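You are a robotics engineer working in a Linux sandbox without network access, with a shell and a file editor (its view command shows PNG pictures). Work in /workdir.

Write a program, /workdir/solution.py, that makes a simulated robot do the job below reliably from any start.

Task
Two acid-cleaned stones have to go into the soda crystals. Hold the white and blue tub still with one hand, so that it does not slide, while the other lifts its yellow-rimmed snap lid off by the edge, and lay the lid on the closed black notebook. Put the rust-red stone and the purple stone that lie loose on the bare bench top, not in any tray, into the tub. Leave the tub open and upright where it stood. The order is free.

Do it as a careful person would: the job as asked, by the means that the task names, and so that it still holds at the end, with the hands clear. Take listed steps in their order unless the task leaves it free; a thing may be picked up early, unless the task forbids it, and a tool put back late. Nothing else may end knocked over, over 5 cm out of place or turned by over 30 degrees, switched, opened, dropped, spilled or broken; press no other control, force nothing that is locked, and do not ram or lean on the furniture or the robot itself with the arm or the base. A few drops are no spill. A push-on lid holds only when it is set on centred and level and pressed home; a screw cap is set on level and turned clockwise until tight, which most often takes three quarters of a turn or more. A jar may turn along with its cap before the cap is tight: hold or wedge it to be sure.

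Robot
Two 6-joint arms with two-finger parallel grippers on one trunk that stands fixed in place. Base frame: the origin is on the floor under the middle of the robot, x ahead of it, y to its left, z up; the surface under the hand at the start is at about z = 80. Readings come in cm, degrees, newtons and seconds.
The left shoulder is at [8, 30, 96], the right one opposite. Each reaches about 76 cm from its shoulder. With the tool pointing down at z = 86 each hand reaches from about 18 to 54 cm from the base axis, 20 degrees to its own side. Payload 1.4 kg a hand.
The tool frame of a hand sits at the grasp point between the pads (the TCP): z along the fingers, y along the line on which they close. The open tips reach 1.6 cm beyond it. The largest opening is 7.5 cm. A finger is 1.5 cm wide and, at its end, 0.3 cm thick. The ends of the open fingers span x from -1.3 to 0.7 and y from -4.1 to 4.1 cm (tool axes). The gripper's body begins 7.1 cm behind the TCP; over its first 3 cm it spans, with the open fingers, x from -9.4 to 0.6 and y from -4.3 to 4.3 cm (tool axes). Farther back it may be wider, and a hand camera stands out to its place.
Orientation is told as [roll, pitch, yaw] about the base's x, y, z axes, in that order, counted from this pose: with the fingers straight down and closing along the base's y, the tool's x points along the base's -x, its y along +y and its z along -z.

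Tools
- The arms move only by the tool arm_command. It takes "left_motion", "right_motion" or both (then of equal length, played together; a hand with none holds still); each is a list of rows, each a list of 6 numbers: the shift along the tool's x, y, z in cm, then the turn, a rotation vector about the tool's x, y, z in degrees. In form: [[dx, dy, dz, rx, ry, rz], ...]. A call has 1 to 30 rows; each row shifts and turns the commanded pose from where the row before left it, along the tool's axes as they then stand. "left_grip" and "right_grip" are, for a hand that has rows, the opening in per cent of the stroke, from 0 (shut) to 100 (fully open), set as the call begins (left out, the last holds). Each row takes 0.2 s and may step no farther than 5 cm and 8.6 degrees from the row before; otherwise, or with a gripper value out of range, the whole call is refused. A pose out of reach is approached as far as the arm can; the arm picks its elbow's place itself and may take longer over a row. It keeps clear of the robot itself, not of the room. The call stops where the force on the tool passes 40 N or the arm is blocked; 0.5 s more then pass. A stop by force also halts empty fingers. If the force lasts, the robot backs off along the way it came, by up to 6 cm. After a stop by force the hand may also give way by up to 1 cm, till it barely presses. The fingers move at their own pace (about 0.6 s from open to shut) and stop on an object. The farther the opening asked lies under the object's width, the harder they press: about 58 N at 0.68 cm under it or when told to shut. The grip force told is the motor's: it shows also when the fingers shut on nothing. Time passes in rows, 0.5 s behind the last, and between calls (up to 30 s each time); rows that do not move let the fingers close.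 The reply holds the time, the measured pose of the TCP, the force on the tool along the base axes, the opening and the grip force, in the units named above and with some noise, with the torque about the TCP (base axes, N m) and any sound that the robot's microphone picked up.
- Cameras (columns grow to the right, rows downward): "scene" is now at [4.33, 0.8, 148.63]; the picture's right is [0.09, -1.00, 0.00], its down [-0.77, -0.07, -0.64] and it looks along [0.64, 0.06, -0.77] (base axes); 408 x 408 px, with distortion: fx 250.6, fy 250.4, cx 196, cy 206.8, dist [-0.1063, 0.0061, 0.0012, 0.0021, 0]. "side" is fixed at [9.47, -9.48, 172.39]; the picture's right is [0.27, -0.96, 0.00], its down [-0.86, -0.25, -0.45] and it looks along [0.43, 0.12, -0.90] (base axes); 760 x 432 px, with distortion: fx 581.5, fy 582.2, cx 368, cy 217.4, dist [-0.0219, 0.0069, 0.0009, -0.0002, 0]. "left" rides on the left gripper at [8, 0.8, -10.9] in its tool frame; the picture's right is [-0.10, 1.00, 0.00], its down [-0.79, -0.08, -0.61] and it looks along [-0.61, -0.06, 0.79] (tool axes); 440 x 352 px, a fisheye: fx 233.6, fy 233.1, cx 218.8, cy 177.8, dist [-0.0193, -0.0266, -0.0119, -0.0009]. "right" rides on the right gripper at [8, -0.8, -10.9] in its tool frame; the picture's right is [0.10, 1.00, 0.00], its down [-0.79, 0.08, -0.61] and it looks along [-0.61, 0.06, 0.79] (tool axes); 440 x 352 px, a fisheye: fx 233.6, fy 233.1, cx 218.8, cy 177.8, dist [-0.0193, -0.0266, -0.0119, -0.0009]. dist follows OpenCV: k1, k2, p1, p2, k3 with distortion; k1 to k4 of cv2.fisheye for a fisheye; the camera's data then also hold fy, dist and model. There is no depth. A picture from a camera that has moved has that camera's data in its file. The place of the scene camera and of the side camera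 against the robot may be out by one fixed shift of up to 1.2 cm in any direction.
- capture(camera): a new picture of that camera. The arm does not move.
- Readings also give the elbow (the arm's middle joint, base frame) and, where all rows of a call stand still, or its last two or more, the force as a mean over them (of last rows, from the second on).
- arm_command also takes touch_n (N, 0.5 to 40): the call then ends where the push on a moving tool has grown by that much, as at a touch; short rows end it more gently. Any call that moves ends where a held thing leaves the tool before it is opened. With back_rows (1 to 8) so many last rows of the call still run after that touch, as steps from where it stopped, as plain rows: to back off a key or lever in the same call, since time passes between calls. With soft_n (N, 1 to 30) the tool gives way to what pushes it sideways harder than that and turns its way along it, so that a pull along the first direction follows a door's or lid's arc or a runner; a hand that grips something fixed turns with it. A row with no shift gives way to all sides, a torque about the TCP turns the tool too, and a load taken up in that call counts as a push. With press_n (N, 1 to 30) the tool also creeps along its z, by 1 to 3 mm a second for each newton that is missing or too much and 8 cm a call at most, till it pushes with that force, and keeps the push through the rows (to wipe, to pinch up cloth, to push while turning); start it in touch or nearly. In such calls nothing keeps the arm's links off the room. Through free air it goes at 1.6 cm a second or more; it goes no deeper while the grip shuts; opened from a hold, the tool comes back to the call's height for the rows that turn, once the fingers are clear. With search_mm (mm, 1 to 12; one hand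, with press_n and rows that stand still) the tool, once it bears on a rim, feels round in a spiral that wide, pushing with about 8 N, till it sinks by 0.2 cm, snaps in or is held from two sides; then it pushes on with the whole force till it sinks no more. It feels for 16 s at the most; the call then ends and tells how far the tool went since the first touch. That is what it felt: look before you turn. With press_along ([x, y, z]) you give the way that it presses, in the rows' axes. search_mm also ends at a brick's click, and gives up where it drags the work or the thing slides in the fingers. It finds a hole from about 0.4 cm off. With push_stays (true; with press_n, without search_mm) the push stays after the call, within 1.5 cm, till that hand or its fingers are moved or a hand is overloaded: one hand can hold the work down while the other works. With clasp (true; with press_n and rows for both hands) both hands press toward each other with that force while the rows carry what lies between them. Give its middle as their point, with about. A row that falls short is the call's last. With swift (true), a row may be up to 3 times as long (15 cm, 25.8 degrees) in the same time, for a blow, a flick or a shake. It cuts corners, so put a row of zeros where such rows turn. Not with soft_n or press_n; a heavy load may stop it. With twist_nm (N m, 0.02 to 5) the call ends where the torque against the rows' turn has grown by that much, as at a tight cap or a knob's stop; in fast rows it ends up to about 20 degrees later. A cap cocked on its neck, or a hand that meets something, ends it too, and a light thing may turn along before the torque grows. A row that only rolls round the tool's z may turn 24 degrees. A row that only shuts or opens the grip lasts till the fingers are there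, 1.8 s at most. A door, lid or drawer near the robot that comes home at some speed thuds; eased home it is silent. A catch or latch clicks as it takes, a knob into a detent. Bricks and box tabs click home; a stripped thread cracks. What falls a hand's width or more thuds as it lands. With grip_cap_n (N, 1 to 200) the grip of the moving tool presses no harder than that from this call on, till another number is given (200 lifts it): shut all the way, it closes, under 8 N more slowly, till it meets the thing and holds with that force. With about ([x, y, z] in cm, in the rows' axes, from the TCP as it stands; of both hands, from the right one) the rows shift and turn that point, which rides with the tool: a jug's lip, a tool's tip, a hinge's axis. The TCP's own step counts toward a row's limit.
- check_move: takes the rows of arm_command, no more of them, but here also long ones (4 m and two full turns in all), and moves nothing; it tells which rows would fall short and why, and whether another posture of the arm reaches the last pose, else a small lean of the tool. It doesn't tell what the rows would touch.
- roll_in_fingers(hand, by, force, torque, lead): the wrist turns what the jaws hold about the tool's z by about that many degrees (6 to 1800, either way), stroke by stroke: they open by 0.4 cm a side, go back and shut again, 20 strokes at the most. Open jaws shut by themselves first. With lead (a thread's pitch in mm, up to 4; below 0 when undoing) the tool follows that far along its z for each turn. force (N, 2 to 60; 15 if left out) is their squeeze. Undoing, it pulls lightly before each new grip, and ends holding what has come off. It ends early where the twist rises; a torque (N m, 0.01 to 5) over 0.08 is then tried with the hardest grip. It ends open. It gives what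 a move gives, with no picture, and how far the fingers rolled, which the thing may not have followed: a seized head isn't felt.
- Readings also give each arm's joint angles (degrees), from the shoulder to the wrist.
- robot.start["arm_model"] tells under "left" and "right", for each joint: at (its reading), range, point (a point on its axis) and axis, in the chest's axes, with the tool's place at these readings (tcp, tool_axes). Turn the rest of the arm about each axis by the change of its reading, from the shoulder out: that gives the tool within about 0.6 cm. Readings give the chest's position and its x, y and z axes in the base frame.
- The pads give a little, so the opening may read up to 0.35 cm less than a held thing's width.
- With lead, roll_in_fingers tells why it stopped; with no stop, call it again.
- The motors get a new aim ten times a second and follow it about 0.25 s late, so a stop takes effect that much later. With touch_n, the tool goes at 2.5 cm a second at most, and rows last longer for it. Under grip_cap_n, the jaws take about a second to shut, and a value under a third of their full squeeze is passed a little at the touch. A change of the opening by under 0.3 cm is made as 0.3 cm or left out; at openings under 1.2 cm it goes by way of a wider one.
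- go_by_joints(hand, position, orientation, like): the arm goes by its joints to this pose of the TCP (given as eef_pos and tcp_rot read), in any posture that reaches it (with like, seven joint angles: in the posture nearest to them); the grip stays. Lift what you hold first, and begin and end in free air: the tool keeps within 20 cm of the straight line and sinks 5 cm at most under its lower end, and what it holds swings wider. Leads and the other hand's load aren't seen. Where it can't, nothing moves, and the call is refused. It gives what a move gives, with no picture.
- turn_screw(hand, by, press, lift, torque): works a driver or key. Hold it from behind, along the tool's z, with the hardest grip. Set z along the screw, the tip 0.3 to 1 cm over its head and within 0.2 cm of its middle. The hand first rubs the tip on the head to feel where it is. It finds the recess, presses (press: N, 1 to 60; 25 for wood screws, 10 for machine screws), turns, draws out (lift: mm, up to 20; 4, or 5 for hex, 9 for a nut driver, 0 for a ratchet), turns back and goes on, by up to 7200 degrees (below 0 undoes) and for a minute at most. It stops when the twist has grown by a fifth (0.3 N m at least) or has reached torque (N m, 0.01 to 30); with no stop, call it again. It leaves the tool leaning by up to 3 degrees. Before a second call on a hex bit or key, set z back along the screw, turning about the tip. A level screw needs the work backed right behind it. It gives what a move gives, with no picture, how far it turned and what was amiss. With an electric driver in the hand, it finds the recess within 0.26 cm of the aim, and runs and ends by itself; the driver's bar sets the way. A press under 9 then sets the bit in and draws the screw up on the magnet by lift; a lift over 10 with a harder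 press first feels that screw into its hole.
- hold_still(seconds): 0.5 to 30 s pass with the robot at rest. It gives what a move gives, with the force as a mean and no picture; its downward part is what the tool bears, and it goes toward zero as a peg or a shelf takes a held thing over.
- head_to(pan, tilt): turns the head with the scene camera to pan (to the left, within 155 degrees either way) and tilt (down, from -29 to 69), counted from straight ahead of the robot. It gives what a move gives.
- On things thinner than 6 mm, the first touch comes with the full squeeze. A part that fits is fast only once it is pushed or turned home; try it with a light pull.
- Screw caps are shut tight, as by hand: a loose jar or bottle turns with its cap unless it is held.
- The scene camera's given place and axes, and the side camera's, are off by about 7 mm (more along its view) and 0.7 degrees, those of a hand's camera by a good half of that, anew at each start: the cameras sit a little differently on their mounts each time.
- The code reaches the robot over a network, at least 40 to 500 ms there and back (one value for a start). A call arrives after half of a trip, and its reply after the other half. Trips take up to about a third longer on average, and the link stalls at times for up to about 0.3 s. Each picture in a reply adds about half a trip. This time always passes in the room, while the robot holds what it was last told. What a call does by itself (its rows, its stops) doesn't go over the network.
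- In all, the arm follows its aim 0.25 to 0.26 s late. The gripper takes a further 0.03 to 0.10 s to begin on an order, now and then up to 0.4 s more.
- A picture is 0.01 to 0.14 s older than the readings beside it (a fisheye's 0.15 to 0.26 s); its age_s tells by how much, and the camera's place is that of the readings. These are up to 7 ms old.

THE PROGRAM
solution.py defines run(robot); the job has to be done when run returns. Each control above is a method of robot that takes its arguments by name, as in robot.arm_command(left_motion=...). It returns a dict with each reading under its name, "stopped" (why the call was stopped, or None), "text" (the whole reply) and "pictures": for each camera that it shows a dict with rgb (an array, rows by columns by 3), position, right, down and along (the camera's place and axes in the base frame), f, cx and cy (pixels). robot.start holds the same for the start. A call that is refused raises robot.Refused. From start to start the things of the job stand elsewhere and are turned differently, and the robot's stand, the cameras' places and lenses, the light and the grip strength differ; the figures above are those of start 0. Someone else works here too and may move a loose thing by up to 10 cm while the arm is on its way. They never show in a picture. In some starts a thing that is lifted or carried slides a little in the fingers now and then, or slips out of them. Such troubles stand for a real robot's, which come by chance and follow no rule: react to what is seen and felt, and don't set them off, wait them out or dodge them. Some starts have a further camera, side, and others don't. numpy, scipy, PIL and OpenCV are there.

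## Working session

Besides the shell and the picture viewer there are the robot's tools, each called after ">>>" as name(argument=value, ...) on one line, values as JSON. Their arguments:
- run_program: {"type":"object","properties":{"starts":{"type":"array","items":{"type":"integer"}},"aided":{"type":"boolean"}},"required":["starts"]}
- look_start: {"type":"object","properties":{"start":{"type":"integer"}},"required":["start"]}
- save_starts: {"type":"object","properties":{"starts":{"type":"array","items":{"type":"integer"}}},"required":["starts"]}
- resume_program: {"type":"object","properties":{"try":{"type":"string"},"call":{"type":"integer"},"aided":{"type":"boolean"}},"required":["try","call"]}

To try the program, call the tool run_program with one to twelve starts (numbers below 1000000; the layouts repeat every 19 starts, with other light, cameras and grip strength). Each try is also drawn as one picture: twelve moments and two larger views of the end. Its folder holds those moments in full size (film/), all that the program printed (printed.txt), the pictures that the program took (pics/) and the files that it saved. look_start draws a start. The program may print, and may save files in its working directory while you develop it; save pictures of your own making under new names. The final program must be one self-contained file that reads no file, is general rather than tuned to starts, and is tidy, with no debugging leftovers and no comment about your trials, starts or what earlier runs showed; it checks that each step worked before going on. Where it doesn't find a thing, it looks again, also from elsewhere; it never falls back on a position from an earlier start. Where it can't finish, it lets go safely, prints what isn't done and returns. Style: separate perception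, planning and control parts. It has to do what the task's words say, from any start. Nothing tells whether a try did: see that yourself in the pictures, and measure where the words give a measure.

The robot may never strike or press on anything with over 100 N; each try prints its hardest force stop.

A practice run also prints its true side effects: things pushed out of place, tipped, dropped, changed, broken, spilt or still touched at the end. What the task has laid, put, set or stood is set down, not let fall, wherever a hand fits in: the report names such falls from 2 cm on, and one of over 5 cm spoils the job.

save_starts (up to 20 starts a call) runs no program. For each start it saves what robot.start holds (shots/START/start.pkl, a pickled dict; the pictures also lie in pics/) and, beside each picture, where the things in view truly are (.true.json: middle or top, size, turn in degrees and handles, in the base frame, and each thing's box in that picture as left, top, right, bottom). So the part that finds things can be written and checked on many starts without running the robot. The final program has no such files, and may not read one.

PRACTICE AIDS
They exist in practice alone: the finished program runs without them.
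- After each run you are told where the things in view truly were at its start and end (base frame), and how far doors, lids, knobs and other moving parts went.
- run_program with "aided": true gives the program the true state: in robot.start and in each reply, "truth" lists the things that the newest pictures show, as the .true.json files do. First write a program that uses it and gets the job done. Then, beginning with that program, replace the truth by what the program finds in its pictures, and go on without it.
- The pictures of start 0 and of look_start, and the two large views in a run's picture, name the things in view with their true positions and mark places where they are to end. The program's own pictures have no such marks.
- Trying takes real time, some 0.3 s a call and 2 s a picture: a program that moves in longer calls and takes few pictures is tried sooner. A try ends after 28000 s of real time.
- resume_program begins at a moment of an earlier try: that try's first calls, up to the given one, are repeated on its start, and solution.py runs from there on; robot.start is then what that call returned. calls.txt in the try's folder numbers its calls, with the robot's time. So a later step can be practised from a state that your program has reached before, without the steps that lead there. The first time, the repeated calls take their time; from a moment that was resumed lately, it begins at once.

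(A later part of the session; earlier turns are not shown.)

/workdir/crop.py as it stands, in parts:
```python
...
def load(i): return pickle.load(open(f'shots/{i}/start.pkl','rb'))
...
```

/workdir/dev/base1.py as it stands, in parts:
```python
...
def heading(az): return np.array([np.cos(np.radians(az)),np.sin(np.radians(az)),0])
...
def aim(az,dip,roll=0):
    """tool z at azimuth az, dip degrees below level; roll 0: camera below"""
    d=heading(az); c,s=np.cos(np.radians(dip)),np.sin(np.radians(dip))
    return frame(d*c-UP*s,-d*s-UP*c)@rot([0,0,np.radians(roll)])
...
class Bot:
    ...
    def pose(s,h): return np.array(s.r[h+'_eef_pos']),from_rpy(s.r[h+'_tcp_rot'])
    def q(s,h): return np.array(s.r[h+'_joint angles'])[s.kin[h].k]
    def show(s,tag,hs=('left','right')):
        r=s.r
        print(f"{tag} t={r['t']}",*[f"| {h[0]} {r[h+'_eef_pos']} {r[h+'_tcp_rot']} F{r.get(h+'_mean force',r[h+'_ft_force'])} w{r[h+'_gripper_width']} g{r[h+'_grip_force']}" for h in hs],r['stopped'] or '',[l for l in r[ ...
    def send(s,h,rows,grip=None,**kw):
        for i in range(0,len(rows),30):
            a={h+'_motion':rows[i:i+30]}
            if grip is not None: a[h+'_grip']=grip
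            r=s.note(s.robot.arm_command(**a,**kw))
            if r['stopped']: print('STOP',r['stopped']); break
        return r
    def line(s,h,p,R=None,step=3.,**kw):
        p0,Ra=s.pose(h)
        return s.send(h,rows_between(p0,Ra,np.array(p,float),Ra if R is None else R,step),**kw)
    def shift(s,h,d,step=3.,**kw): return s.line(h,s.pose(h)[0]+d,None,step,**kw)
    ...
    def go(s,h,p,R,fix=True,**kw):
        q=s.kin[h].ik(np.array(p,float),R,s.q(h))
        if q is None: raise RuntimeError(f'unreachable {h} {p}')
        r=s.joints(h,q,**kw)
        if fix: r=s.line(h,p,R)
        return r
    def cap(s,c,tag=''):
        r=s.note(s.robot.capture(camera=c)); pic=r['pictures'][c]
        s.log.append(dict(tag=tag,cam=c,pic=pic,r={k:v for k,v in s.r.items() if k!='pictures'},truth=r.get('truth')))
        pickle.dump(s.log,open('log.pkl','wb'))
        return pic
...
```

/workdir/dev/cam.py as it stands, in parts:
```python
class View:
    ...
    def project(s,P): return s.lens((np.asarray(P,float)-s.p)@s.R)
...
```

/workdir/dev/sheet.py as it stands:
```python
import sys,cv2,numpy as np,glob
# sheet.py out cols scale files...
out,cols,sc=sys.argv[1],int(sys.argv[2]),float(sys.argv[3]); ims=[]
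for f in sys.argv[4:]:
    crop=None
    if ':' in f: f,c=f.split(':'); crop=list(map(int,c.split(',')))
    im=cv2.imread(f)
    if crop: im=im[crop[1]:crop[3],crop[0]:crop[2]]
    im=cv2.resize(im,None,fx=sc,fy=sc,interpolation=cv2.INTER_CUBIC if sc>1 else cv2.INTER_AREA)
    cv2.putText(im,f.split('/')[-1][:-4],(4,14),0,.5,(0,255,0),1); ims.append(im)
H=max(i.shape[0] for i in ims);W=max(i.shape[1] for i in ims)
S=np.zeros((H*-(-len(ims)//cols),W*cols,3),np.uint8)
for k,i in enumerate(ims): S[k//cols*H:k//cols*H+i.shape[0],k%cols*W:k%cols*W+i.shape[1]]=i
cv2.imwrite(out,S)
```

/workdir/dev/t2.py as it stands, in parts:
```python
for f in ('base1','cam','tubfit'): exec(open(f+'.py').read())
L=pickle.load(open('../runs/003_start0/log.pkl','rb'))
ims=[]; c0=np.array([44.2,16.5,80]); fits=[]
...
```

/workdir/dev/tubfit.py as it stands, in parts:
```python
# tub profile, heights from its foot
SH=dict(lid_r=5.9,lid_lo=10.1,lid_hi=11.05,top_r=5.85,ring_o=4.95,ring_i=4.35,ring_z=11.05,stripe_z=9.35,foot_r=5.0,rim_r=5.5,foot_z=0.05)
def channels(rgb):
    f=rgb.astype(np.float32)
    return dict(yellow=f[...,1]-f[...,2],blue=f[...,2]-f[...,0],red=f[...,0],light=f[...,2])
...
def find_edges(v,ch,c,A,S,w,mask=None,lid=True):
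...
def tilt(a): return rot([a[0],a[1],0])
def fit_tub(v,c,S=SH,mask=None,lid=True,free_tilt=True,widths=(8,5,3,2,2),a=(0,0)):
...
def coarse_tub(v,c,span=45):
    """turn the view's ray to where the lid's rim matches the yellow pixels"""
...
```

View /workdir/v/a.png

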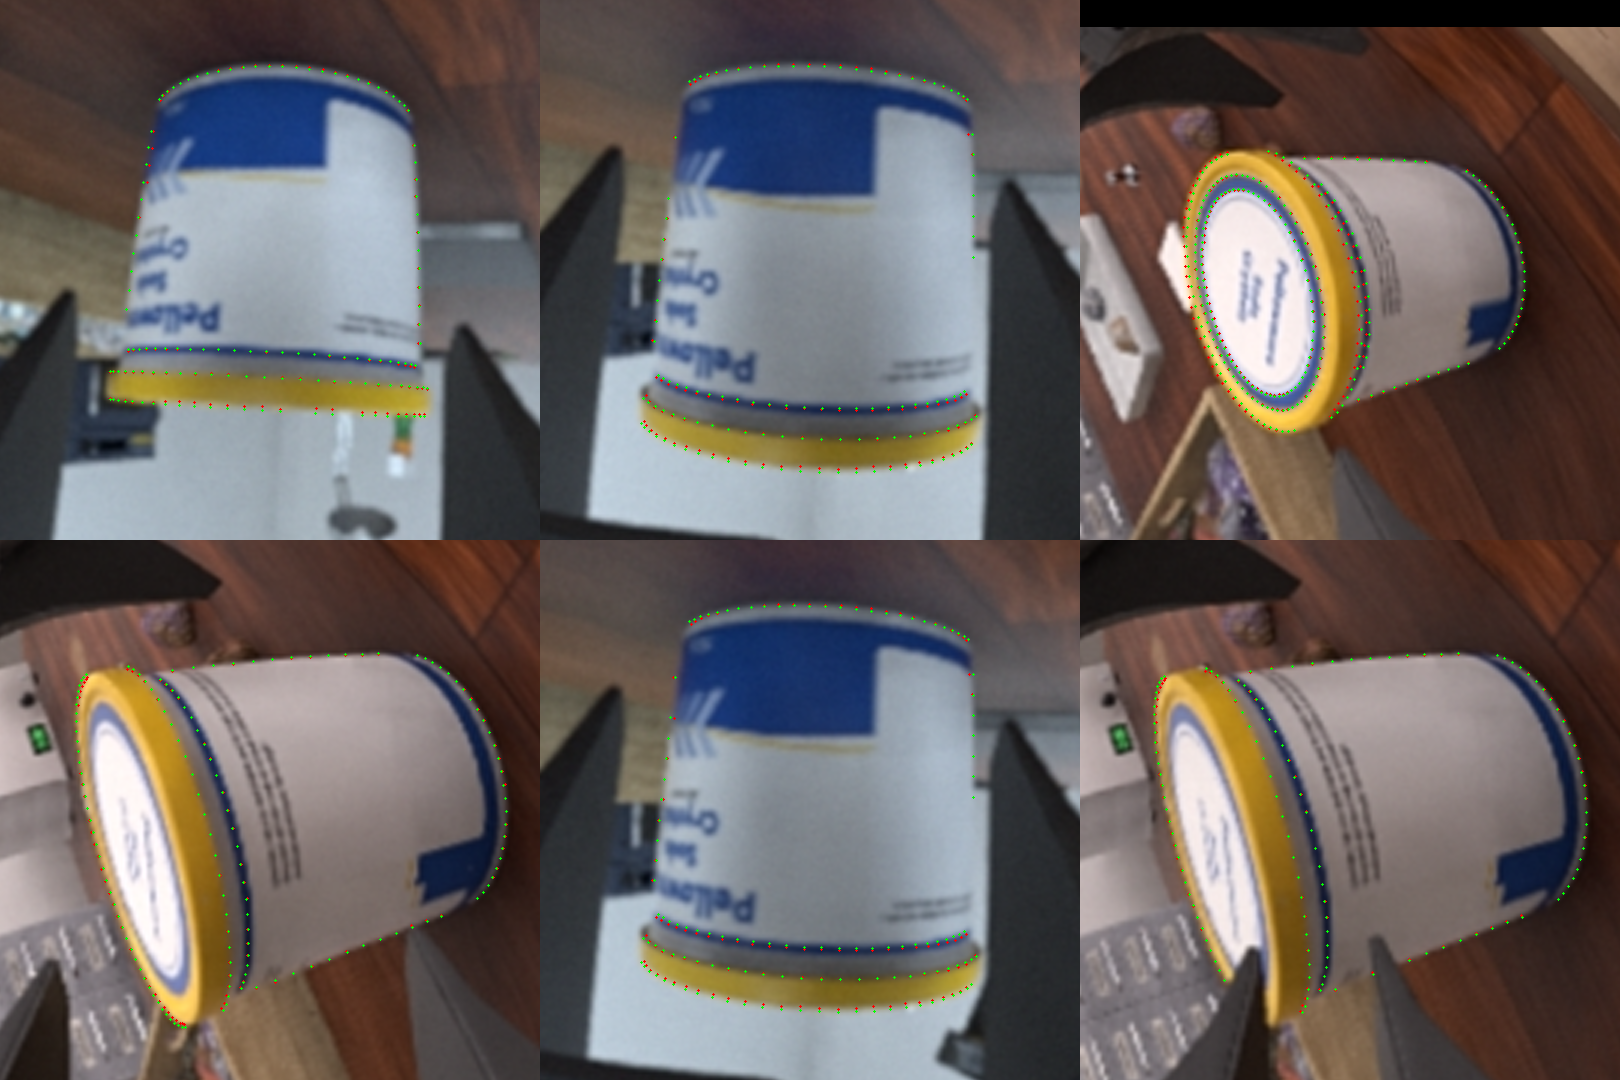

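```bash
cd /workdir/dev && cat > t3.py <<'E'
import sys,glob
for f in ('base1','cam','tubfit'): exec(open(f+'.py').read())
L=pickle.load(open('../runs/003_start0/log.pkl','rb'))
c0=np.array([44.2,16.5,80]); keys=[k for k in SH if k!='lid_r']
V=[View(L[i]['pic']) for i in (1,2,3,5,7,11)]
S=dict(SH); X=[]
for v in V:
    F=fit_tub(v,coarse_tub(v,c0,45 if v.fish else 8)[0],free_tilt=v.fish); X.append(np.r_[F['c'],F['a']])
X=np.array(X)
for it in range(6):
    # numeric derivative of points wrt shape via same sample sets
    D=[]
    for v,x in zip(V,X):
        ch=channels(v.rgb); E=find_edges(v,ch,x[:3],tilt(x[3:]),S,2)
        P,uv,N=(np.vstack([e[i] for e in E]) for i in range(3))
        r=np.hypot(P[:,0],P[:,1]); U=np.c_[P[:,:2]/r[:,None],0*r]; J=np.zeros((len(P),3,len(keys)))
        def put(k,sel,d): J[sel,:,keys.index(k)]=np.broadcast_to(d,P.shape)[sel]
        eq=lambda a,k:abs(a-S[k])<1e-6
        put('lid_lo',eq(P[:,2],'lid_lo'),UP)
        s=eq(r,'top_r'); put('lid_hi',s,UP); put('top_r',s,U)
        s1,s2=eq(r,'ring_o'),eq(r,'ring_i'); put('ring_o',s1,U); put('ring_i',s2,U); put('ring_z',s1|s2,UP)
        put('stripe_z',eq(P[:,2],'stripe_z'),UP)
        w=P[:,2]<9.8; put('foot_r',w,U*(1-P[:,2:]/10.7)); put('rim_r',w,U*P[:,2:]/10.7); put('foot_z',eq(P[:,2],'foot_z'),UP)
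        D.append((P,uv,N,J))
    def f(z):
        d=z[:len(keys)]; o=[d*.5,[d[keys.index('lid_hi')]*100]]
        for v,x,(P,uv,N,J) in zip(V,z[len(keys):].reshape(-1,5),D):
            o.append(((v.project(x[:3]+(P+J@d)@tilt(x[3:]).T)-uv)*N).sum(1)); o.append(x[3:]*(1 if v.fish else 200))
        return np.concatenate(o)
    z=least_squares(f,np.r_[np.zeros(len(keys)),X.ravel()],loss='soft_l1',f_scale=.5).x
    for k,d in zip(keys,z): S[k]+=d
    X=z[len(keys):].reshape(-1,5); print({k:round(float(a),2) for k,a in S.items()},np.std(f(z)))
print(X[:,:3]-c0,np.degrees(X[:,3:]))
E
python3 t3.py
```

```text
{'lid_r': 5.9, 'lid_lo': 10.18, 'lid_hi': 11.05, 'top_r': 5.86, 'ring_o': 4.94, 'ring_i': 4.31, 'ring_z': 10.89, 'stripe_z': 9.45, 'foot_r': 5.06, 'rim_r': 5.59, 'foot_z': -0.16} 0.2162500022863012
{'lid_r': 5.9, 'lid_lo': 10.18, 'lid_hi': 11.05, 'top_r': 5.85, 'ring_o': 4.93, 'ring_i': 4.31, 'ring_z': 10.88, 'stripe_z': 9.45, 'foot_r': 5.05, 'rim_r': 5.59, 'foot_z': -0.15} 0.21482620751432419
{'lid_r': 5.9, 'lid_lo': 10.19, 'lid_hi': 11.05, 'top_r': 5.86, 'ring_o': 4.93, 'ring_i': 4.31, 'ring_z': 10.89, 'stripe_z': 9.46, 'foot_r': 5.06, 'rim_r': 5.59, 'foot_z': -0.15} 0.21986793888495906
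{'lid_r': 5.9, 'lid_lo': 10.19, 'lid_hi': 11.05, 'top_r': 5.86, 'ring_o': 4.93, 'ring_i': 4.31, 'ring_z': 10.89, 'stripe_z': 9.46, 'foot_r': 5.05, 'rim_r': 5.59, 'foot_z': -0.15} 0.21847880716645574
{'lid_r': 5.9, 'lid_lo': 10.19, 'lid_hi': 11.05, 'top_r': 5.86, 'ring_o': 4.94, 'ring_i': 4.31, 'ring_z': 10.89, 'stripe_z': 9.46, 'foot_r': 5.06, 'rim_r': 5.59, 'foot_z': -0.15} 0.21774971928163459
{'lid_r': 5.9, 'lid_lo': 10.19, 'lid_hi': 11.05, 'top_r': 5.86, 'ring_o': 4.93, 'ring_i': 4.31, 'ring_z': 10.89, 'stripe_z': 9.46, 'foot_r': 5.05, 'rim_r': 5.59, 'foot_z': -0.15} 0.2189982954134407
[[ 1.84  0.29 -1.76]
 [ 0.23  1.28  2.79]
 [-0.08  1.18  2.81]
 [ 0.46 -1.08 -1.28]
 [ 0.7  -0.88 -1.18]
 [ 0.7  -0.89 -1.18]] [[ 0.11 -0.28]
 [ 3.45 -3.45]
 [ 3.18 -2.98]
 [-0.18  1.2 ]
 [-0.05  0.89]
 [-0.09  0.86]]
```

```bash
cd /workdir/dev && sed -i "s/^SH=.*/SH=dict(lid_r=5.84,lid_lo=10.23,lid_hi=11.08,top_r=5.8,ring_o=4.88,ring_i=4.26,ring_z=10.92,stripe_z=9.5,foot_r=5.0,rim_r=5.53,foot_z=0.0)/" tubfit.py && cat > xp.py <<'E'
def look(b,h,c,tag='',span=45):
    b.send(h,[Z]); v=View(b.cap(h,tag))
    F=fit_tub(v,coarse_tub(v,c,span)[0] if span else c)
    p,R=b.pose(h); A=F['A']
    F['tcp']=(p-F['c'])@A; F['Rt']=A.T@R
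    z=F['Rt'][:,2]
    print(f"  look {h} {tag}: foot {F['c']} tilt {np.degrees(F['a'])} good {F['good']}/{F['total']} tcp in tub {F['tcp']} r={np.hypot(*F['tcp'][:2]):.2f} az {np.degrees(np.arctan2(z[1],z[0])):.1f} dip {np.degrees(-np.arcsin(z[2])):.1f}")
    return F
def tr(b,tag,cam='side'):
    b.cap(cam,tag)
    print('  truth',tag,*[(n[:4],b.truth[n]['centre'],b.truth[n]['tilt'],b.truth[n]['yaw']) for n in ('soda crystals tub','lid') if n in b.truth])
def servo(b,h,F,p,R,**kw):
    return b.line(h,F['c']+F['A']@p,F['A']@R,**kw)
E
cat > mk.sh <<'E'
#!/bin/bash
cd /workdir/dev; cat base1.py cam.py tubfit.py xp.py - > ../solution.py
E
chmod +x mk.sh; ./mk.sh <<'E'
def run(robot):
    b=Bot(robot)
    c=np.array([44.2,16.5,80])
    b.shift('left',[0,0,11]); b.shift('right',[0,0,11])
    AR,DR=90,42; AL,DL=-62,20
    Rr=aim(AR,DR); Rl=aim(AL,DL,-90)
    b.go('left',[42,35,106],aim(-20,45,-30),fix=False)
    b.go('right',c-heading(AR)*14+UP*19,Rr); b.show('R1',['right'])
    F=look(b,'right',c)
    servo(b,'right',F,-heading(AR)*9+UP*8,Rr); F=look(b,'right',F['c'],span=15)
    # tips 0.4 off the wall at height 6
    tip=-heading(AR)*(np.sqrt(5.3**2-3.75**2)+.5)+UP*6
    servo(b,'right',F,tip-1.6*Rr[:,2],Rr); F=look(b,'right',F['c'],span=0); b.show('R2',['right']); print(b.q('right'),tip-1.6*Rr[:,2])
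    b.go('left',c-heading(AL)*12+UP*19,Rl,grip=40); G=look(b,'left',c)
    servo(b,'left',G,-heading(AL)*10+UP*12,Rl); G=look(b,'left',G['c'],span=15)
    tip=-heading(AL)*6.5+UP*9.2
    yup=Rl[:,1]*np.sign(Rl[2,1]); p=tip-1.6*Rl[:,2]+1.5*yup
    servo(b,'left',G,p,Rl); G=look(b,'left',G['c'],span=0); b.show('L2'); print(b.q('left'),p)
    tr(b,'ready')
E
```

```text
(no output)
```

>>> run_program(starts=[0], aided=true)

```text
start 0: the program ran to its end; ended at 30 s after 24 calls; force stops 0; side effects: none; picture: runs/004_start0/film.png
truly, at the start (base frame, cm): soda crystals tub middle [44.2, 16.5, 85.4], turned 25.0 degrees; field-found jasper middle [51.2, 4.4, 81.4], turned -169.0 degrees; field-found fluorite middle [54.9, -4.7, 81.4], turned 132.0 degrees; lid middle [44.2, 16.5, 90.6], turned 25.0 degrees; notebook middle [47.0, 40.0, 80.6], turned -90.0 degrees; microfibre cloth middle [48.1, -50.1, 80.3], its own corners [[31.5, -33.1, 80.3], [31.3, -65.5, 80.4], [63.6, -66.3, 80.3], [63.8, -34.0, 80.5]], 100% lying open; nail brush middle [66.0, -36.0, 81.7], turned -80.0 degrees; green stilbite note middle [66.2, 33.4, 80.8], its own corners [[64.0, 36.4, 80.8], [63.9, 30.6, 80.8], [69.1, 31.7, 80.8], [68.8, 35.5, 80.8]], 100% lying open; peach stilbite on basalt middle [66.8, 33.2, 82.0], turned -90.0 degrees; green bismuth note middle [67.4, 27.0, 80.8], its own corners [[65.1, 29.3, 80.9], [64.6, 25.1, 80.8], [69.8, 24.3, 80.8], [69.6, 29.8, 80.8]], 100% lying open; bismuth crystal middle [67.2, 25.6, 81.6], turned -90.0 degrees; red agate geode middle [66.5, 40.5, 81.9], turned -90.0 degrees; big amethyst cluster middle [66.2, 17.7, 82.9], turned -90.0 degrees; alabaster slab middle [70.9, 27.0, 81.4], turned -90.0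 degrees; long dark amethyst middle [70.5, 20.9, 82.4], turned -90.0 degrees; blue agate slice middle [71.4, 36.5, 81.1], turned -90.0 degrees
truly, at the end (base frame, cm): soda crystals tub middle [44.2, 16.5, 85.4], turned 25.0 degrees; field-found jasper middle [51.2, 4.4, 81.4], turned -169.0 degrees; field-found fluorite middle [54.9, -4.7, 81.4], turned 132.0 degrees; lid middle [44.2, 16.5, 90.6], turned 25.0 degrees; notebook middle [47.0, 40.0, 80.6], turned -90.0 degrees; big amethyst cluster middle [66.2, 17.7, 82.9], turned -90.0 degrees; pale amethyst middle [70.9, 15.9, 82.9], turned -90.0 degrees; porcelain streak plate middle [69.0, -2.0, 80.3], turned -90.0 degrees; bismuth crystal middle [67.2, 25.6, 81.6], turned -90.0 degrees; green bismuth note middle [67.4, 27.0, 80.8], its own corners [[65.1, 29.3, 80.9], [64.6, 25.1, 80.8], [69.8, 24.3, 80.8], [69.6, 29.8, 80.8]], 100% lying open; long dark amethyst middle [70.5, 20.9, 82.4], turned -90.0 degrees; green stilbite note middle [66.2, 33.4, 80.8], its own corners [[64.0, 36.4, 80.8], [63.9, 30.6, 80.8], [69.1, 31.7, 80.8], [68.8, 35.5, 80.8]], 100% lying open; peach stilbite on basalt middle [66.8, 33.2, 82.0], turned -90.0 degrees; small dark amethyst middle [73.3, 15.1, 81.8], turned -90.0 degrees; alabaster slab middle [70.9, 27.0, 81.4], turned -90.0 degrees; red agate geode middle [66.5, 40.5, 81.9], turned -90.0 degrees
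R1 t=10.5 | r [44.27, 2.56, 99.04] [-0.4, -47.9, 90.6] F[-8.4, -4.2, -3.0] w7.5 g0.1  
  look right : foot [45.51 17.31 81.57] tilt [ 1.92 -3.73] good 286/290 tcp in tub [ -0.09 -14.14  18.  ] r=14.14 az 93.5 dip 43.9
  look right : foot [44.63 17.55 81.8 ] tilt [ 2.49 -3.54] good 113/129 tcp in tub [ 1.05 -8.76  8.37] r=8.82 az 90.0 dip 41.4
  look right : foot [44.51 17.56 81.96] tilt [ 2.64 -3.63] good 95/123 tcp in tub [-0.45 -5.74  6.36] r=5.76 az 90.9 dip 42.7
R2 t=17.9 | r [43.67, 11.53, 88.01] [-4.4, -49.8, 93.5] F[-4.28, -3.44, -0.19] w7.5 g0.0  
[ 40.5  42.9  78.1  20.1  55.8 -38.6] [-0.   -5.43  7.07]
  look left : foot [44.46 15.56 79.29] tilt [-0.63  1.14] good 284/284 tcp in tub [-6.41 11.25 19.64] r=12.95 az -61.7 dip 20.0
  look left : foot [44.63 15.52 79.23] tilt [-0.66  0.9 ] good 141/143 tcp in tub [-4.77  9.01 12.36] r=10.20 az -62.0 dip 19.3
  look left : foot [44.68 15.68 79.14] tilt [-0.38  0.88] good 131/142 tcp in tub [-3.69  6.37 11.21] r=7.36 az -62.4 dip 19.6
L2 t=29.0 | l [41.16, 22.12, 90.37] [-70.3, 1.6, 27.8] F[-0.16, 1.57, 1.57] w3.04 g0.1 | r [43.67, 11.54, 88.01] [-4.4, -49.8, 93.5] F[-4.23, -3.44, -0.19] w7.5 g0.1  
[-14.2  21.7 129.1  -2.9  23.4  36.2] [-3.52  6.61 11.16]
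  truth ready ('soda', [44.2, 16.5, 85.4], 0, 25.0) ('lid', [44.2, 16.5, 90.6], 0, 25.0)
```

```bash
cd /workdir; cat > dev/last.sh <<'E'
#!/bin/bash
# last.sh run n : sheet of last n pictures
cd /workdir; R=$(ls -d runs/$1*); A=()
for f in $(ls $R/pics/*.png | grep -v /000_ | grep -E "${4:-.}" | tail -$2); do case $f in *side*) A+=("$f:${CROP:-100,40,540,392}");; *) A+=("$f");; esac; done
python3 dev/sheet.py v/a.png ${COLS:-3} ${3:-1.2} "${A[@]}"
E
chmod +x dev/last.sh; dev/last.sh 004 6; tail -3 runs/004_start0/calls.txt
```

```text
22 29.0 s arm_command
23 29.3 s capture
24 29.9 s capture
```

View /workdir/v/a.png

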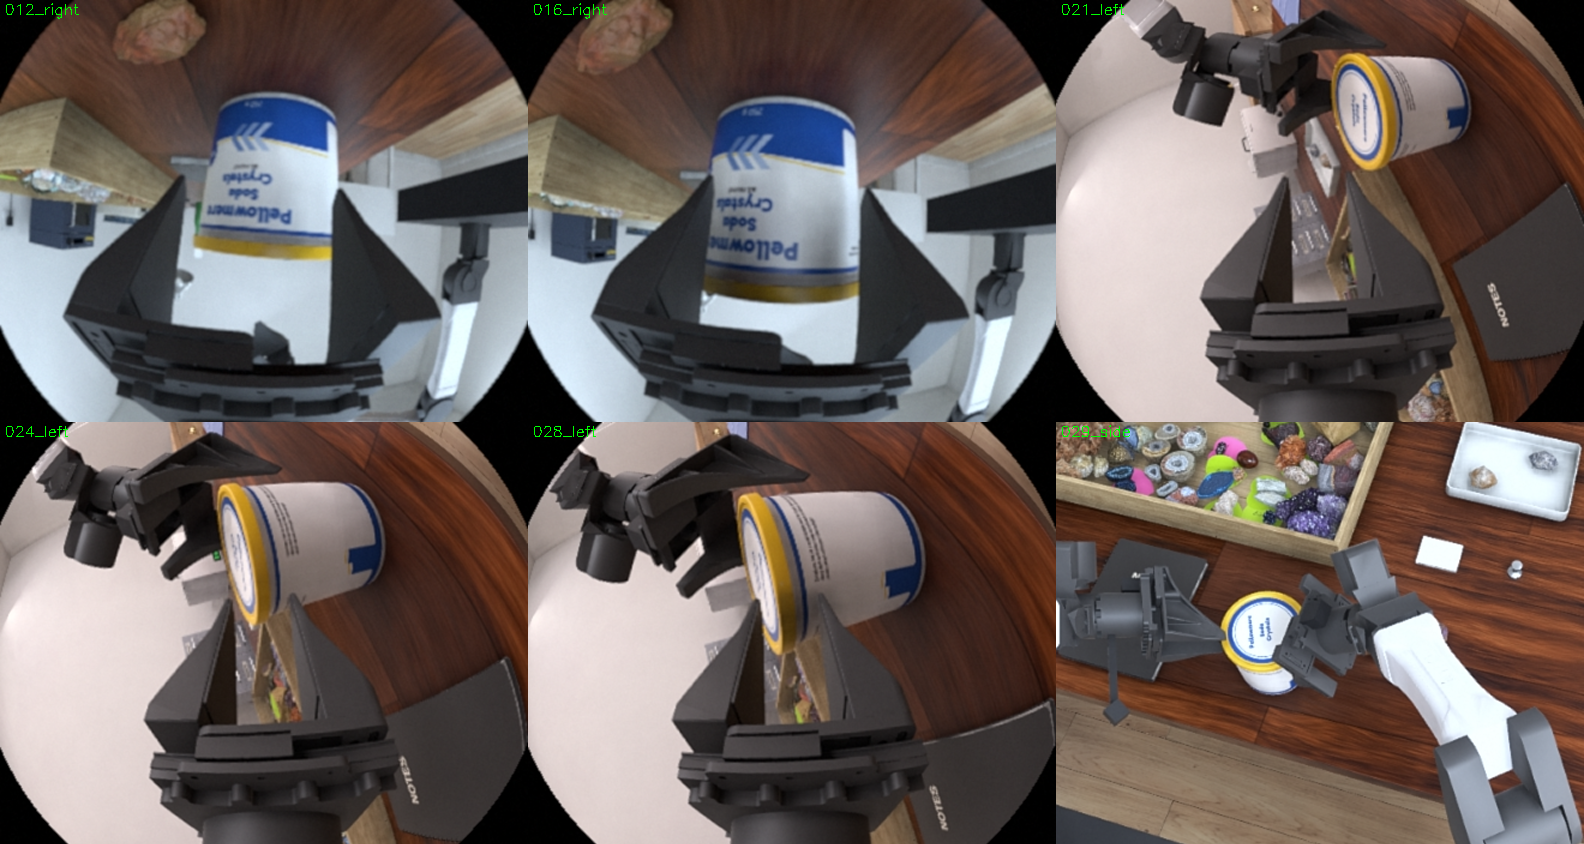

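```bash
cd /workdir/dev && ./mk.sh <<'E'
def run(robot):
    b=Bot(robot)
    AR,DR=90,42; AL,DL=-62,20
    b.shift('right',heading(AR)*.6+[.45,0,0]); b.send('right',[Z]*2); b.show('R')
    F=look(b,'right',np.array([44.51,17.56,81.96]),span=0); tr(b,'R')
    G=dict(c=np.array([44.68,15.68,79.14]))
    for k in range(6):
        b.shift('left',heading(AL)*.4); b.send('left',[Z]*3); b.show('L%d'%k)
        G=look(b,'left',G['c'],span=0); print('   ',b.truth['soda crystals tub']['centre'],b.truth['soda crystals tub']['tilt'])
    b.send('left',[Z]*4,grip=0); b.show('shut'); G=look(b,'left',G['c'],span=0); tr(b,'shut')
    for k in range(8):
        b.shift('left',UP*.5); b.send('left',[Z]*3); b.show('up%d'%k); tr(b,'up','left')
    tr(b,'end')
E
```

```text
(no output)
```

>>> resume_program(try="004_start0", call=22, aided=true)

```text
start 0: the program ran to its end; ended at 87 s after 58 calls; force stops 0; side effects: soda tub was pushed out of place; soda tub is still touched; soda tub/cap is still touched; picture: runs/005_start0/film.png
truly, at the start (base frame, cm): soda crystals tub middle [44.2, 16.5, 85.4], turned 25.0 degrees; field-found jasper middle [51.2, 4.4, 81.4], turned -169.0 degrees; field-found fluorite middle [54.9, -4.7, 81.4], turned 132.0 degrees; lid middle [44.2, 16.5, 90.6], turned 25.0 degrees; notebook middle [47.0, 40.0, 80.6], turned -90.0 degrees; microfibre cloth middle [48.1, -50.1, 80.3], its own corners [[31.5, -33.1, 80.3], [31.3, -65.5, 80.4], [63.6, -66.3, 80.3], [63.8, -34.0, 80.5]], 100% lying open; nail brush middle [66.0, -36.0, 81.7], turned -80.0 degrees; green stilbite note middle [66.2, 33.4, 80.8], its own corners [[64.0, 36.4, 80.8], [63.9, 30.6, 80.8], [69.1, 31.7, 80.8], [68.8, 35.5, 80.8]], 100% lying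 open; peach stilbite on basalt middle [66.8, 33.2, 82.0], turned -90.0 degrees; green bismuth note middle [67.4, 27.0, 80.8], its own corners [[65.1, 29.3, 80.9], [64.6, 25.1, 80.8], [69.8, 24.3, 80.8], [69.6, 29.8, 80.8]], 100% lying open; bismuth crystal middle [67.2, 25.6, 81.6], turned -90.0 degrees; red agate geode middle [66.5, 40.5, 81.9], turned -90.0 degrees; big amethyst cluster middle [66.2, 17.7, 82.9], turned -90.0 degrees; alabaster slab middle [70.9, 27.0, 81.4], turned -90.0 degrees; long dark amethyst middle [70.5, 20.9, 82.4], turned -90.0 degrees; blue agate slice middle [71.4, 36.5, 81.1], turned -90.0 degrees
truly, at the end (base frame, cm): soda crystals tub middle [44.7, 16.5, 86.4], turned 22.0 degrees; field-found jasper middle [51.2, 4.4, 81.4], turned -169.0 degrees; field-found fluorite middle [54.9, -4.7, 81.4], turned 132.0 degrees; lid middle [45.5, 15.3, 91.5], turned 22.0 degrees; big amethyst cluster middle [66.2, 17.7, 82.9], turned -90.0 degrees; notebook middle [47.0, 40.0, 80.6], turned -90.0 degrees; pale amethyst middle [70.9, 15.9, 82.9], turned -90.0 degrees; porcelain streak plate middle [69.0, -2.0, 80.3], turned -90.0 degrees; bismuth crystal middle [67.2, 25.6, 81.6], turned -90.0 degrees; long dark amethyst middle [70.5, 20.9, 82.4], turned -90.0 degrees; green bismuth note middle [67.4, 27.0, 80.8], its own corners [[65.1, 29.3, 80.9], [64.6, 25.1, 80.8], [69.8, 24.3, 80.8], [69.6, 29.8, 80.8]], 100% lying open; small dark amethyst middle [73.3, 15.1, 81.8], turned -90.0 degrees; peach stilbite on basalt middle [66.8, 33.2, 82.0], turned -90.0 degrees; green stilbite note middle [66.2, 33.4, 80.8], its own corners [[64.0, 36.4, 80.8], [63.9, 30.6, 80.8], [69.1, 31.7, 80.8], [68.8, 35.5, 80.8]], 100% lying open; alabaster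 slab middle [70.9, 27.0, 81.4], turned -90.0 degrees; green magnesite note middle [72.3, 28.1, 80.8], its own corners [[69.3, 30.3, 80.9], [70.0, 25.6, 80.8], [74.0, 24.8, 80.8], [74.9, 30.7, 80.8]], 100% lying open
20.36, 90.52] [-70.8, 2.1, 28.2] F[-1.73, 3.33, 2.6] w0.99 g57.3 | r [45.26, 11.43, 88.13] [-6.1, -49.4, 93.2] F[-4.05, -5.71, 0.09] w7.5 g0.0  
  look left : foot [46.27 14.64 79.09] tilt [0.33 0.91] good 113/142 tcp in tub [-4.17  5.78 11.33] r=7.13 az -62.3 dip 18.5
  truth shut ('soda', [45.8, 15.4, 85.4], 1, 21.0) ('lid', [45.8, 15.3, 90.7], 1, 21.0)
up0 t=64.6 | l [42.27, 20.36, 90.54] [-70.8, 2.1, 28.2] F[-1.27, 2.34, -0.03] w0.99 g57.9 | r [45.26, 11.43, 88.13] [-6.1, -49.4, 93.2] F[-3.94, -6.12, -0.12] w7.5 g0.2  
  truth up ('soda', [45.8, 15.4, 85.4], 1, 21.0) ('lid', [45.8, 15.3, 90.7], 1, 21.0)
up1 t=67.7 | l [42.25, 20.36, 90.71] [-70.6, 2.3, 28.3] F[-0.19, 1.48, -1.83] w0.99 g58.2 | r [45.24, 11.43, 88.12] [-6.1, -49.4, 93.2] F[-4.03, -5.71, -0.25] w7.5 g0.3  
  truth up ('soda', [45.7, 15.5, 85.5], 1, 21.0) ('lid', [45.8, 15.3, 90.7], 1, 21.0)
up2 t=70.8 | l [42.24, 20.31, 91.13] [-70.1, 2.5, 28.5] F[-0.87, 1.22, -1.74] w0.96 g57.9 | r [45.21, 11.4, 88.09] [-5.9, -49.2, 93.0] F[-4.17, -5.42, -0.37] w7.5 g0.1  
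  truth up ('soda', [45.6, 15.6, 85.6], 4, 21.0) ('lid', [45.8, 15.3, 90.9], 4, 21.0)
up3 t=73.8 | l [42.21, 20.24, 91.48] [-69.9, 2.5, 28.5] F[-1.09, 1.71, -1.91] w0.93 g57.5 | r [45.15, 11.34, 88.06] [-5.7, -49.1, 92.7] F[-3.99, -5.5, -0.02] w7.5 g0.1  
  truth up ('soda', [45.5, 15.7, 85.8], 6, 21.0) ('lid', [45.8, 15.2, 91.0], 6, 21.0)
up4 t=76.8 | l [42.16, 20.23, 91.92] [-69.8, 2.9, 28.5] F[-0.35, 1.68, -2.55] w0.9 g57.9 | r [45.11, 11.33, 88.04] [-5.5, -49.1, 92.5] F[-3.83, -5.5, -0.05] w7.5 g0.1  
  truth up ('soda', [45.3, 15.9, 86.0], 9, 21.0) ('lid', [45.7, 15.2, 91.2], 9, 21.0)
up5 t=79.9 | l [42.11, 20.21, 92.33] [-69.7, 3.1, 28.5] F[-0.92, 1.6, -2.43] w0.87 g57.5 | r [45.05, 11.37, 88.03] [-5.4, -49.0, 92.5] F[-4.01, -5.47, -0.34] w7.5 g0.2  
  truth up ('soda', [45.0, 16.1, 86.2], 12, 21.0) ('lid', [45.6, 15.2, 91.3], 12, 21.0)
up6 t=82.9 | l [42.06, 20.2, 92.64] [-69.4, 3.1, 28.7] F[0.23, 1.88, -2.73] w0.87 g58.0 | r [44.99, 11.43, 88.01] [-5.3, -49.0, 92.5] F[-4.02, -5.37, 0.03] w7.5 g0.1  
  truth up ('soda', [44.8, 16.3, 86.3], 14, 21.0) ('lid', [45.6, 15.2, 91.4], 14, 21.0)
up7 t=85.9 | l [41.93, 20.21, 92.84] [-68.8, 3.4, 29.1] F[-0.73, 1.36, -3.68] w0.87 g58.8 | r [44.91, 11.5, 88.02] [-5.3, -49.0, 92.7] F[-4.49, -5.32, -0.05] w7.5 g0.1  
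  truth up ('soda', [44.7, 16.5, 86.4], 15, 22.0) ('lid', [45.5, 15.3, 91.5], 15, 22.0)
  truth end ('soda', [44.7, 16.5, 86.4], 15, 22.0) ('lid', [45.5, 15.3, 91.5], 15, 22.0)
```

```bash
cd /workdir; head -24 runs/005_start0/printed.txt; dev/last.sh 005 6
```

```text
R t=31.3 | l [41.14, 22.13, 90.35] [-70.3, 1.6, 27.8] F[-0.03, 1.42, 1.86] w3.04 g0.1 | r [44.43, 12.23, 88.29] [-5.6, -50.4, 94.5] F[-4.74, -4.24, -0.14] w7.5 g0.1  
  look right : foot [44.5  17.68 81.91] tilt [ 2.83 -3.55] good 92/123 tcp in tub [ 0.33 -5.13  6.63] r=5.14 az 90.3 dip 42.3
  truth R ('soda', [44.3, 16.6, 85.4], 0, 25.0) ('lid', [44.3, 16.6, 90.6], 0, 25.0)
L0 t=36.0 | l [41.35, 21.8, 90.37] [-70.4, 1.7, 27.9] F[-0.34, 1.37, 1.76] w3.04 g0.1 | r [44.43, 12.23, 88.29] [-5.6, -50.4, 94.5] F[-4.91, -4.36, -0.05] w7.5 g0.0  
  look left : foot [44.77 15.75 79.13] tilt [-0.37  0.86] good 132/142 tcp in tub [-3.59  5.98 11.23] r=6.97 az -62.4 dip 19.5
    [44.3, 16.6, 85.4] 0
L1 t=40.0 | l [41.53, 21.55, 90.32] [-70.3, 1.8, 27.9] F[-0.37, 1.72, 1.79] w3.04 g0.0 | r [44.43, 12.22, 88.29] [-5.6, -50.4, 94.5] F[-4.76, -4.15, -0.06] w7.5 g0.0  
  look left : foot [44.92 15.65 79.12] tilt [-0.36  0.86] good 129/141 tcp in tub [-3.56  5.83 11.18] r=6.83 az -62.4 dip 19.6
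    [44.4, 16.5, 85.4] 0
L2 t=44.1 | l [41.73, 21.17, 90.29] [-70.3, 1.8, 28.0] F[-0.35, 1.72, 1.79] w3.04 g0.0 | r [44.42, 12.22, 88.28] [-5.6, -50.3, 94.5] F[-4.69, -3.87, -0.31] w7.5 g0.0  
  look left : foot [45.28 15.43 79.09] tilt [-0.38  0.88] good 130/142 tcp in tub [-3.72  5.67 11.18] r=6.78 az -62.3 dip 19.6
    [44.8, 16.2, 85.4] 0
L3 t=48.2 | l [41.88, 20.97, 90.11] [-70.0, 2.1, 28.3] F[-1.09, 2.7, 1.51] w3.04 g0.5 | r [44.55, 12.13, 88.25] [-5.9, -50.1, 94.4] F[-4.38, -4.59, -0.04] w7.5 g0.0  
  look left : foot [45.45 15.31 79.07] tilt [-0.31  0.87] good 128/142 tcp in tub [-3.74  5.6  11.02] r=6.73 az -62.1 dip 19.8
    [45.0, 16.1, 85.4] 0
L4 t=52.3 | l [42.06, 20.68, 90.08] [-69.9, 2.2, 28.4] F[-0.86, 2.73, 1.53] w3.04 g0.4 | r [44.76, 11.93, 88.21] [-5.9, -49.9, 94.0] F[-4.56, -4.97, -0.13] w7.5 g0.1  
  look left : foot [45.74 15.03 79.09] tilt [-0.32  0.85] good 128/142 tcp in tub [-3.84  5.58 10.97] r=6.77 az -62.1 dip 20.0
    [45.2, 15.9, 85.4] 0
L5 t=56.5 | l [42.27, 20.42, 90.03] [-69.7, 2.3, 28.6] F[-1.43, 3.58, 1.99] w3.04 g0.7 | r [44.97, 11.73, 88.21] [-6.1, -49.7, 93.8] F[-4.09, -5.53, -0.15] w7.5 g0.0  
  look left : foot [46.   14.85 79.06] tilt [-0.26  0.8 ] good 129/142 tcp in tub [-3.89  5.52 10.95] r=6.75 az -61.9 dip 20.1
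    [45.5, 15.7, 85.4] 0
shut t=60.0 | l [42.27, 20.36, 90.52] [-70.8, 2.1, 28.2] F[-1.73, 3.33, 2.6] w0.99 g57.3 | r [45.26, 11.43, 88.13] [-6.1, -49.4, 93.2] F[-4.05, -5.71, 0.09] w7.5 g0.0  
  look left : foot [46.27 14.64 79.09] tilt [0.33 0.91] good 113/142 tcp in tub [-4.17  5.78 11.33] r=7.13 az -62.3 dip 18.5
  truth shut ('soda', [45.8, 15.4, 85.4], 1, 21.0) ('lid', [45.8, 15.3, 90.7], 1, 21.0)
```

View /workdir/v/a.png

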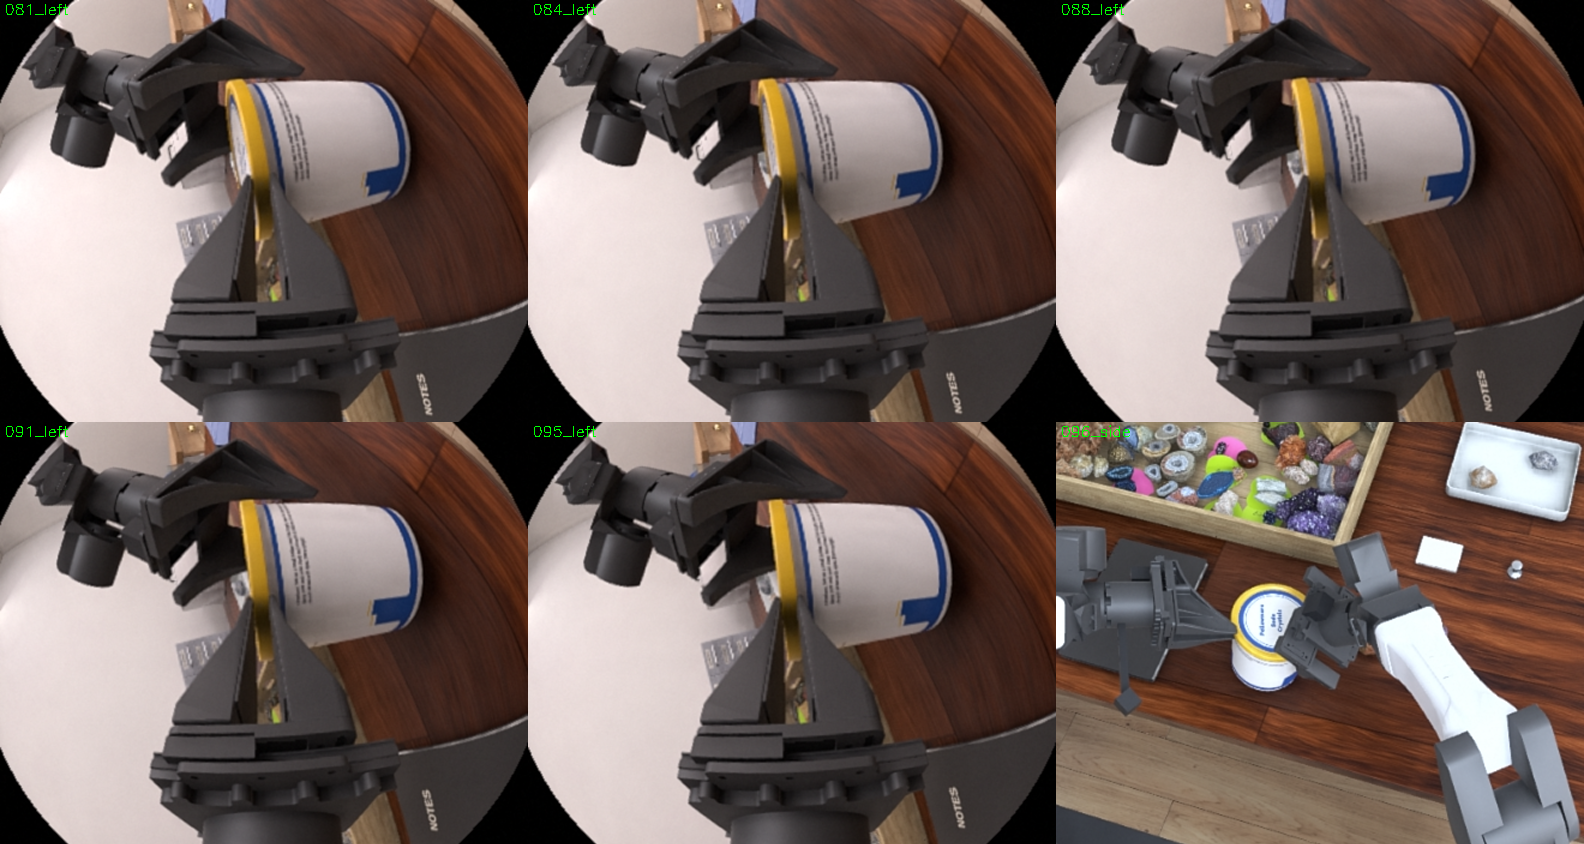

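```bash
cd /workdir/dev && ./mk.sh <<'E'
def run(robot):
    b=Bot(robot)
    AR,DR=90,42; AL,DL=-62,20
    b.shift('left',-heading(AL)*2)
    b.shift('right',heading(AR)*1.2+[.2,0,-1.2]); b.send('right',[Z]*2); b.show('R',['right'])
    F=look(b,'right',np.array([44.51,17.56,81.96]),span=0); tr(b,'R')
    for g in (95,90,85):
        b.send('right',[Z]*4,grip=g); b.show('g%d'%g,['right']); tr(b,'g','left')
    F=look(b,'right',F['c'],span=15)
    for k in range(3):
        b.shift('right',UP*1); b.send('right',[Z]*3); b.show('up%d'%k,['right']); tr(b,'up','left')
    tr(b,'end')
E
```

```text
(no output)
```

>>> resume_program(try="004_start0", call=22, aided=true)

```text
start 0: the program ran to its end; ended at 53 s after 24 calls; force stops 0; side effects: soda tub/cap is still touched; picture: runs/006_start0/film.png
truly, at the start (base frame, cm): soda crystals tub middle [44.2, 16.5, 85.4], turned 25.0 degrees; field-found jasper middle [51.2, 4.4, 81.4], turned -169.0 degrees; field-found fluorite middle [54.9, -4.7, 81.4], turned 132.0 degrees; lid middle [44.2, 16.5, 90.6], turned 25.0 degrees; notebook middle [47.0, 40.0, 80.6], turned -90.0 degrees; microfibre cloth middle [48.1, -50.1, 80.3], its own corners [[31.5, -33.1, 80.3], [31.3, -65.5, 80.4], [63.6, -66.3, 80.3], [63.8, -34.0, 80.5]], 100% lying open; nail brush middle [66.0, -36.0, 81.7], turned -80.0 degrees; green stilbite note middle [66.2, 33.4, 80.8], its own corners [[64.0, 36.4, 80.8], [63.9, 30.6, 80.8], [69.1, 31.7, 80.8], [68.8, 35.5, 80.8]], 100% lying open; peach stilbite on basalt middle [66.8, 33.2, 82.0], turned -90.0 degrees; green bismuth note middle [67.4, 27.0, 80.8], its own corners [[65.1, 29.3, 80.9], [64.6, 25.1, 80.8], [69.8, 24.3, 80.8], [69.6, 29.8, 80.8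]], 100% lying open; bismuth crystal middle [67.2, 25.6, 81.6], turned -90.0 degrees; red agate geode middle [66.5, 40.5, 81.9], turned -90.0 degrees; big amethyst cluster middle [66.2, 17.7, 82.9], turned -90.0 degrees; alabaster slab middle [70.9, 27.0, 81.4], turned -90.0 degrees; long dark amethyst middle [70.5, 20.9, 82.4], turned -90.0 degrees; blue agate slice middle [71.4, 36.5, 81.1], turned -90.0 degrees
truly, at the end (base frame, cm): soda crystals tub middle [44.7, 17.1, 85.4], turned 26.0 degrees; field-found jasper middle [51.2, 4.4, 81.4], turned -169.0 degrees; field-found fluorite middle [54.9, -4.7, 81.4], turned 132.0 degrees; lid middle [44.7, 17.1, 90.6], turned 26.0 degrees; notebook middle [47.0, 40.0, 80.6], turned -90.0 degrees; big amethyst cluster middle [66.2, 17.7, 82.9], turned -90.0 degrees; pale amethyst middle [70.9, 15.9, 82.9], turned -90.0 degrees; bismuth crystal middle [67.2, 25.6, 81.6], turned -90.0 degrees; long dark amethyst middle [70.5, 20.9, 82.4], turned -90.0 degrees; green bismuth note middle [67.4, 27.0, 80.8], its own corners [[65.1, 29.3, 80.9], [64.6, 25.1, 80.8], [69.8, 24.3, 80.8], [69.6, 29.8, 80.8]], 100% lying open; porcelain streak plate middle [69.0, -2.0, 80.3], turned -90.0 degrees; small dark amethyst middle [73.3, 15.1, 81.8], turned -90.0 degrees; green stilbite note middle [66.2, 33.4, 80.8], its own corners [[64.0, 36.4, 80.8], [63.9, 30.6, 80.8], [69.1, 31.7, 80.8], [68.8, 35.5, 80.8]], 100% lying open; peach stilbite on basalt middle [66.8, 33.2, 82.0], turned -90.0 degrees; alabaster slab middle [70.9, 27.0, 81.4], turned -90.0 degrees; green magnesite note middle [72.3, 28.1, 80.8], its own corners [[69.3, 30.3, 80.9], [70.0, 25.6, 80.8], [74.0, 24.8, 80.8], [74.9, 30.7, 80.8]], 100% lying open
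R t=32.4 | r [44.19, 12.71, 87.01] [-4.7, -50.0, 93.7] F[-4.74, -4.83, 0.41] w7.5 g0.0  
  look right : foot [44.47 17.82 81.95] tilt [ 2.75 -3.18] good 68/122 tcp in tub [ 0.01 -4.86  5.3 ] r=4.86 az 90.3 dip 42.6
  truth R ('soda', [44.3, 16.7, 85.4], 0, 25.0) ('lid', [44.3, 16.7, 90.6], 0, 25.0)
g95 t=36.2 | r [44.17, 12.7, 86.96] [-4.6, -50.0, 93.6] F[-4.94, -4.51, 0.34] w7.1 g0.0  
  truth g ('soda', [44.5, 16.8, 85.4], 0, 26.0) ('lid', [44.5, 16.8, 90.6], 0, 26.0)
g90 t=38.4 | r [44.3, 12.82, 87.03] [-4.8, -50.1, 93.8] F[-3.77, -3.53, 0.57] w6.79 g0.2  
  truth g ('soda', [44.6, 16.9, 85.4], 0, 26.0) ('lid', [44.6, 16.9, 90.6], 0, 26.0)
g85 t=40.8 | r [44.25, 12.82, 87.03] [-4.8, -49.9, 93.8] F[-4.68, -4.42, 0.09] w6.39 g0.0  
  truth g ('soda', [44.7, 17.0, 85.4], 0, 27.0) ('lid', [44.7, 17.0, 90.6], 0, 27.0)
  look right : foot [45.34 18.57 82.2 ] tilt [ 3.88 -0.79] good 41/124 tcp in tub [-1.02 -5.41  5.22] r=5.51 az 88.1 dip 43.8
up0 t=45.4 | r [44.26, 12.77, 87.51] [-4.2, -49.6, 93.3] F[-3.54, -3.14, -0.85] w6.39 g0.0  
  truth up ('soda', [44.7, 17.1, 85.4], 0, 27.0) ('lid', [44.7, 17.1, 90.6], 0, 27.0)
up1 t=48.5 | r [44.21, 12.69, 87.92] [-3.5, -49.2, 92.8] F[-1.79, -1.92, -1.6] w6.39 g0.1  
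  truth up ('soda', [44.7, 17.1, 85.4], 0, 27.0) ('lid', [44.7, 17.1, 90.6], 0, 27.0)
up2 t=51.5 | r [44.18, 12.63, 88.31] [-3.1, -48.9, 92.4] F[0.0, -0.77, -2.38] w6.39 g0.2  
  truth up ('soda', [44.7, 17.1, 85.4], 0, 26.0) ('lid', [44.7, 17.1, 90.6], 0, 26.0)
  truth end ('soda', [44.7, 17.1, 85.4], 0, 26.0) ('lid', [44.7, 17.1, 90.6], 0, 26.0)
```

```bash
cd /workdir/dev && ./mk.sh <<'E'
def run(robot):
    b=Bot(robot)
    AR,DR=90,28; AL,DL=-62,20; Rr=aim(AR,DR)
    b.shift('left',-heading(AL)*2)
    b.shift('right',-heading(AR)*2+UP*1)
    F=look(b,'right',np.array([44.51,17.56,81.96]),span=0)
    servo(b,'right',F,-heading(AR)*7.5+UP*6.5,Rr); F=look(b,'right',F['c'],span=0)
    servo(b,'right',F,-heading(AR)*6+UP*6,Rr); F=look(b,'right',F['c'],span=0)
    servo(b,'right',F,-heading(AR)*4.4+UP*6,Rr); F=look(b,'right',F['c'],span=0); tr(b,'R','left')
    for g in (95,90,85):
        b.send('right',[Z]*4,grip=g); b.show('g%d'%g,['right']); tr(b,'g','left')
    F=look(b,'right',F['c'],span=0)
    for k in range(3):
        b.shift('right',UP*1.5); b.send('right',[Z]*3); b.show('up%d'%k,['right']); tr(b,'up','left')
    tr(b,'end')
E
```

```text
(no output)
```

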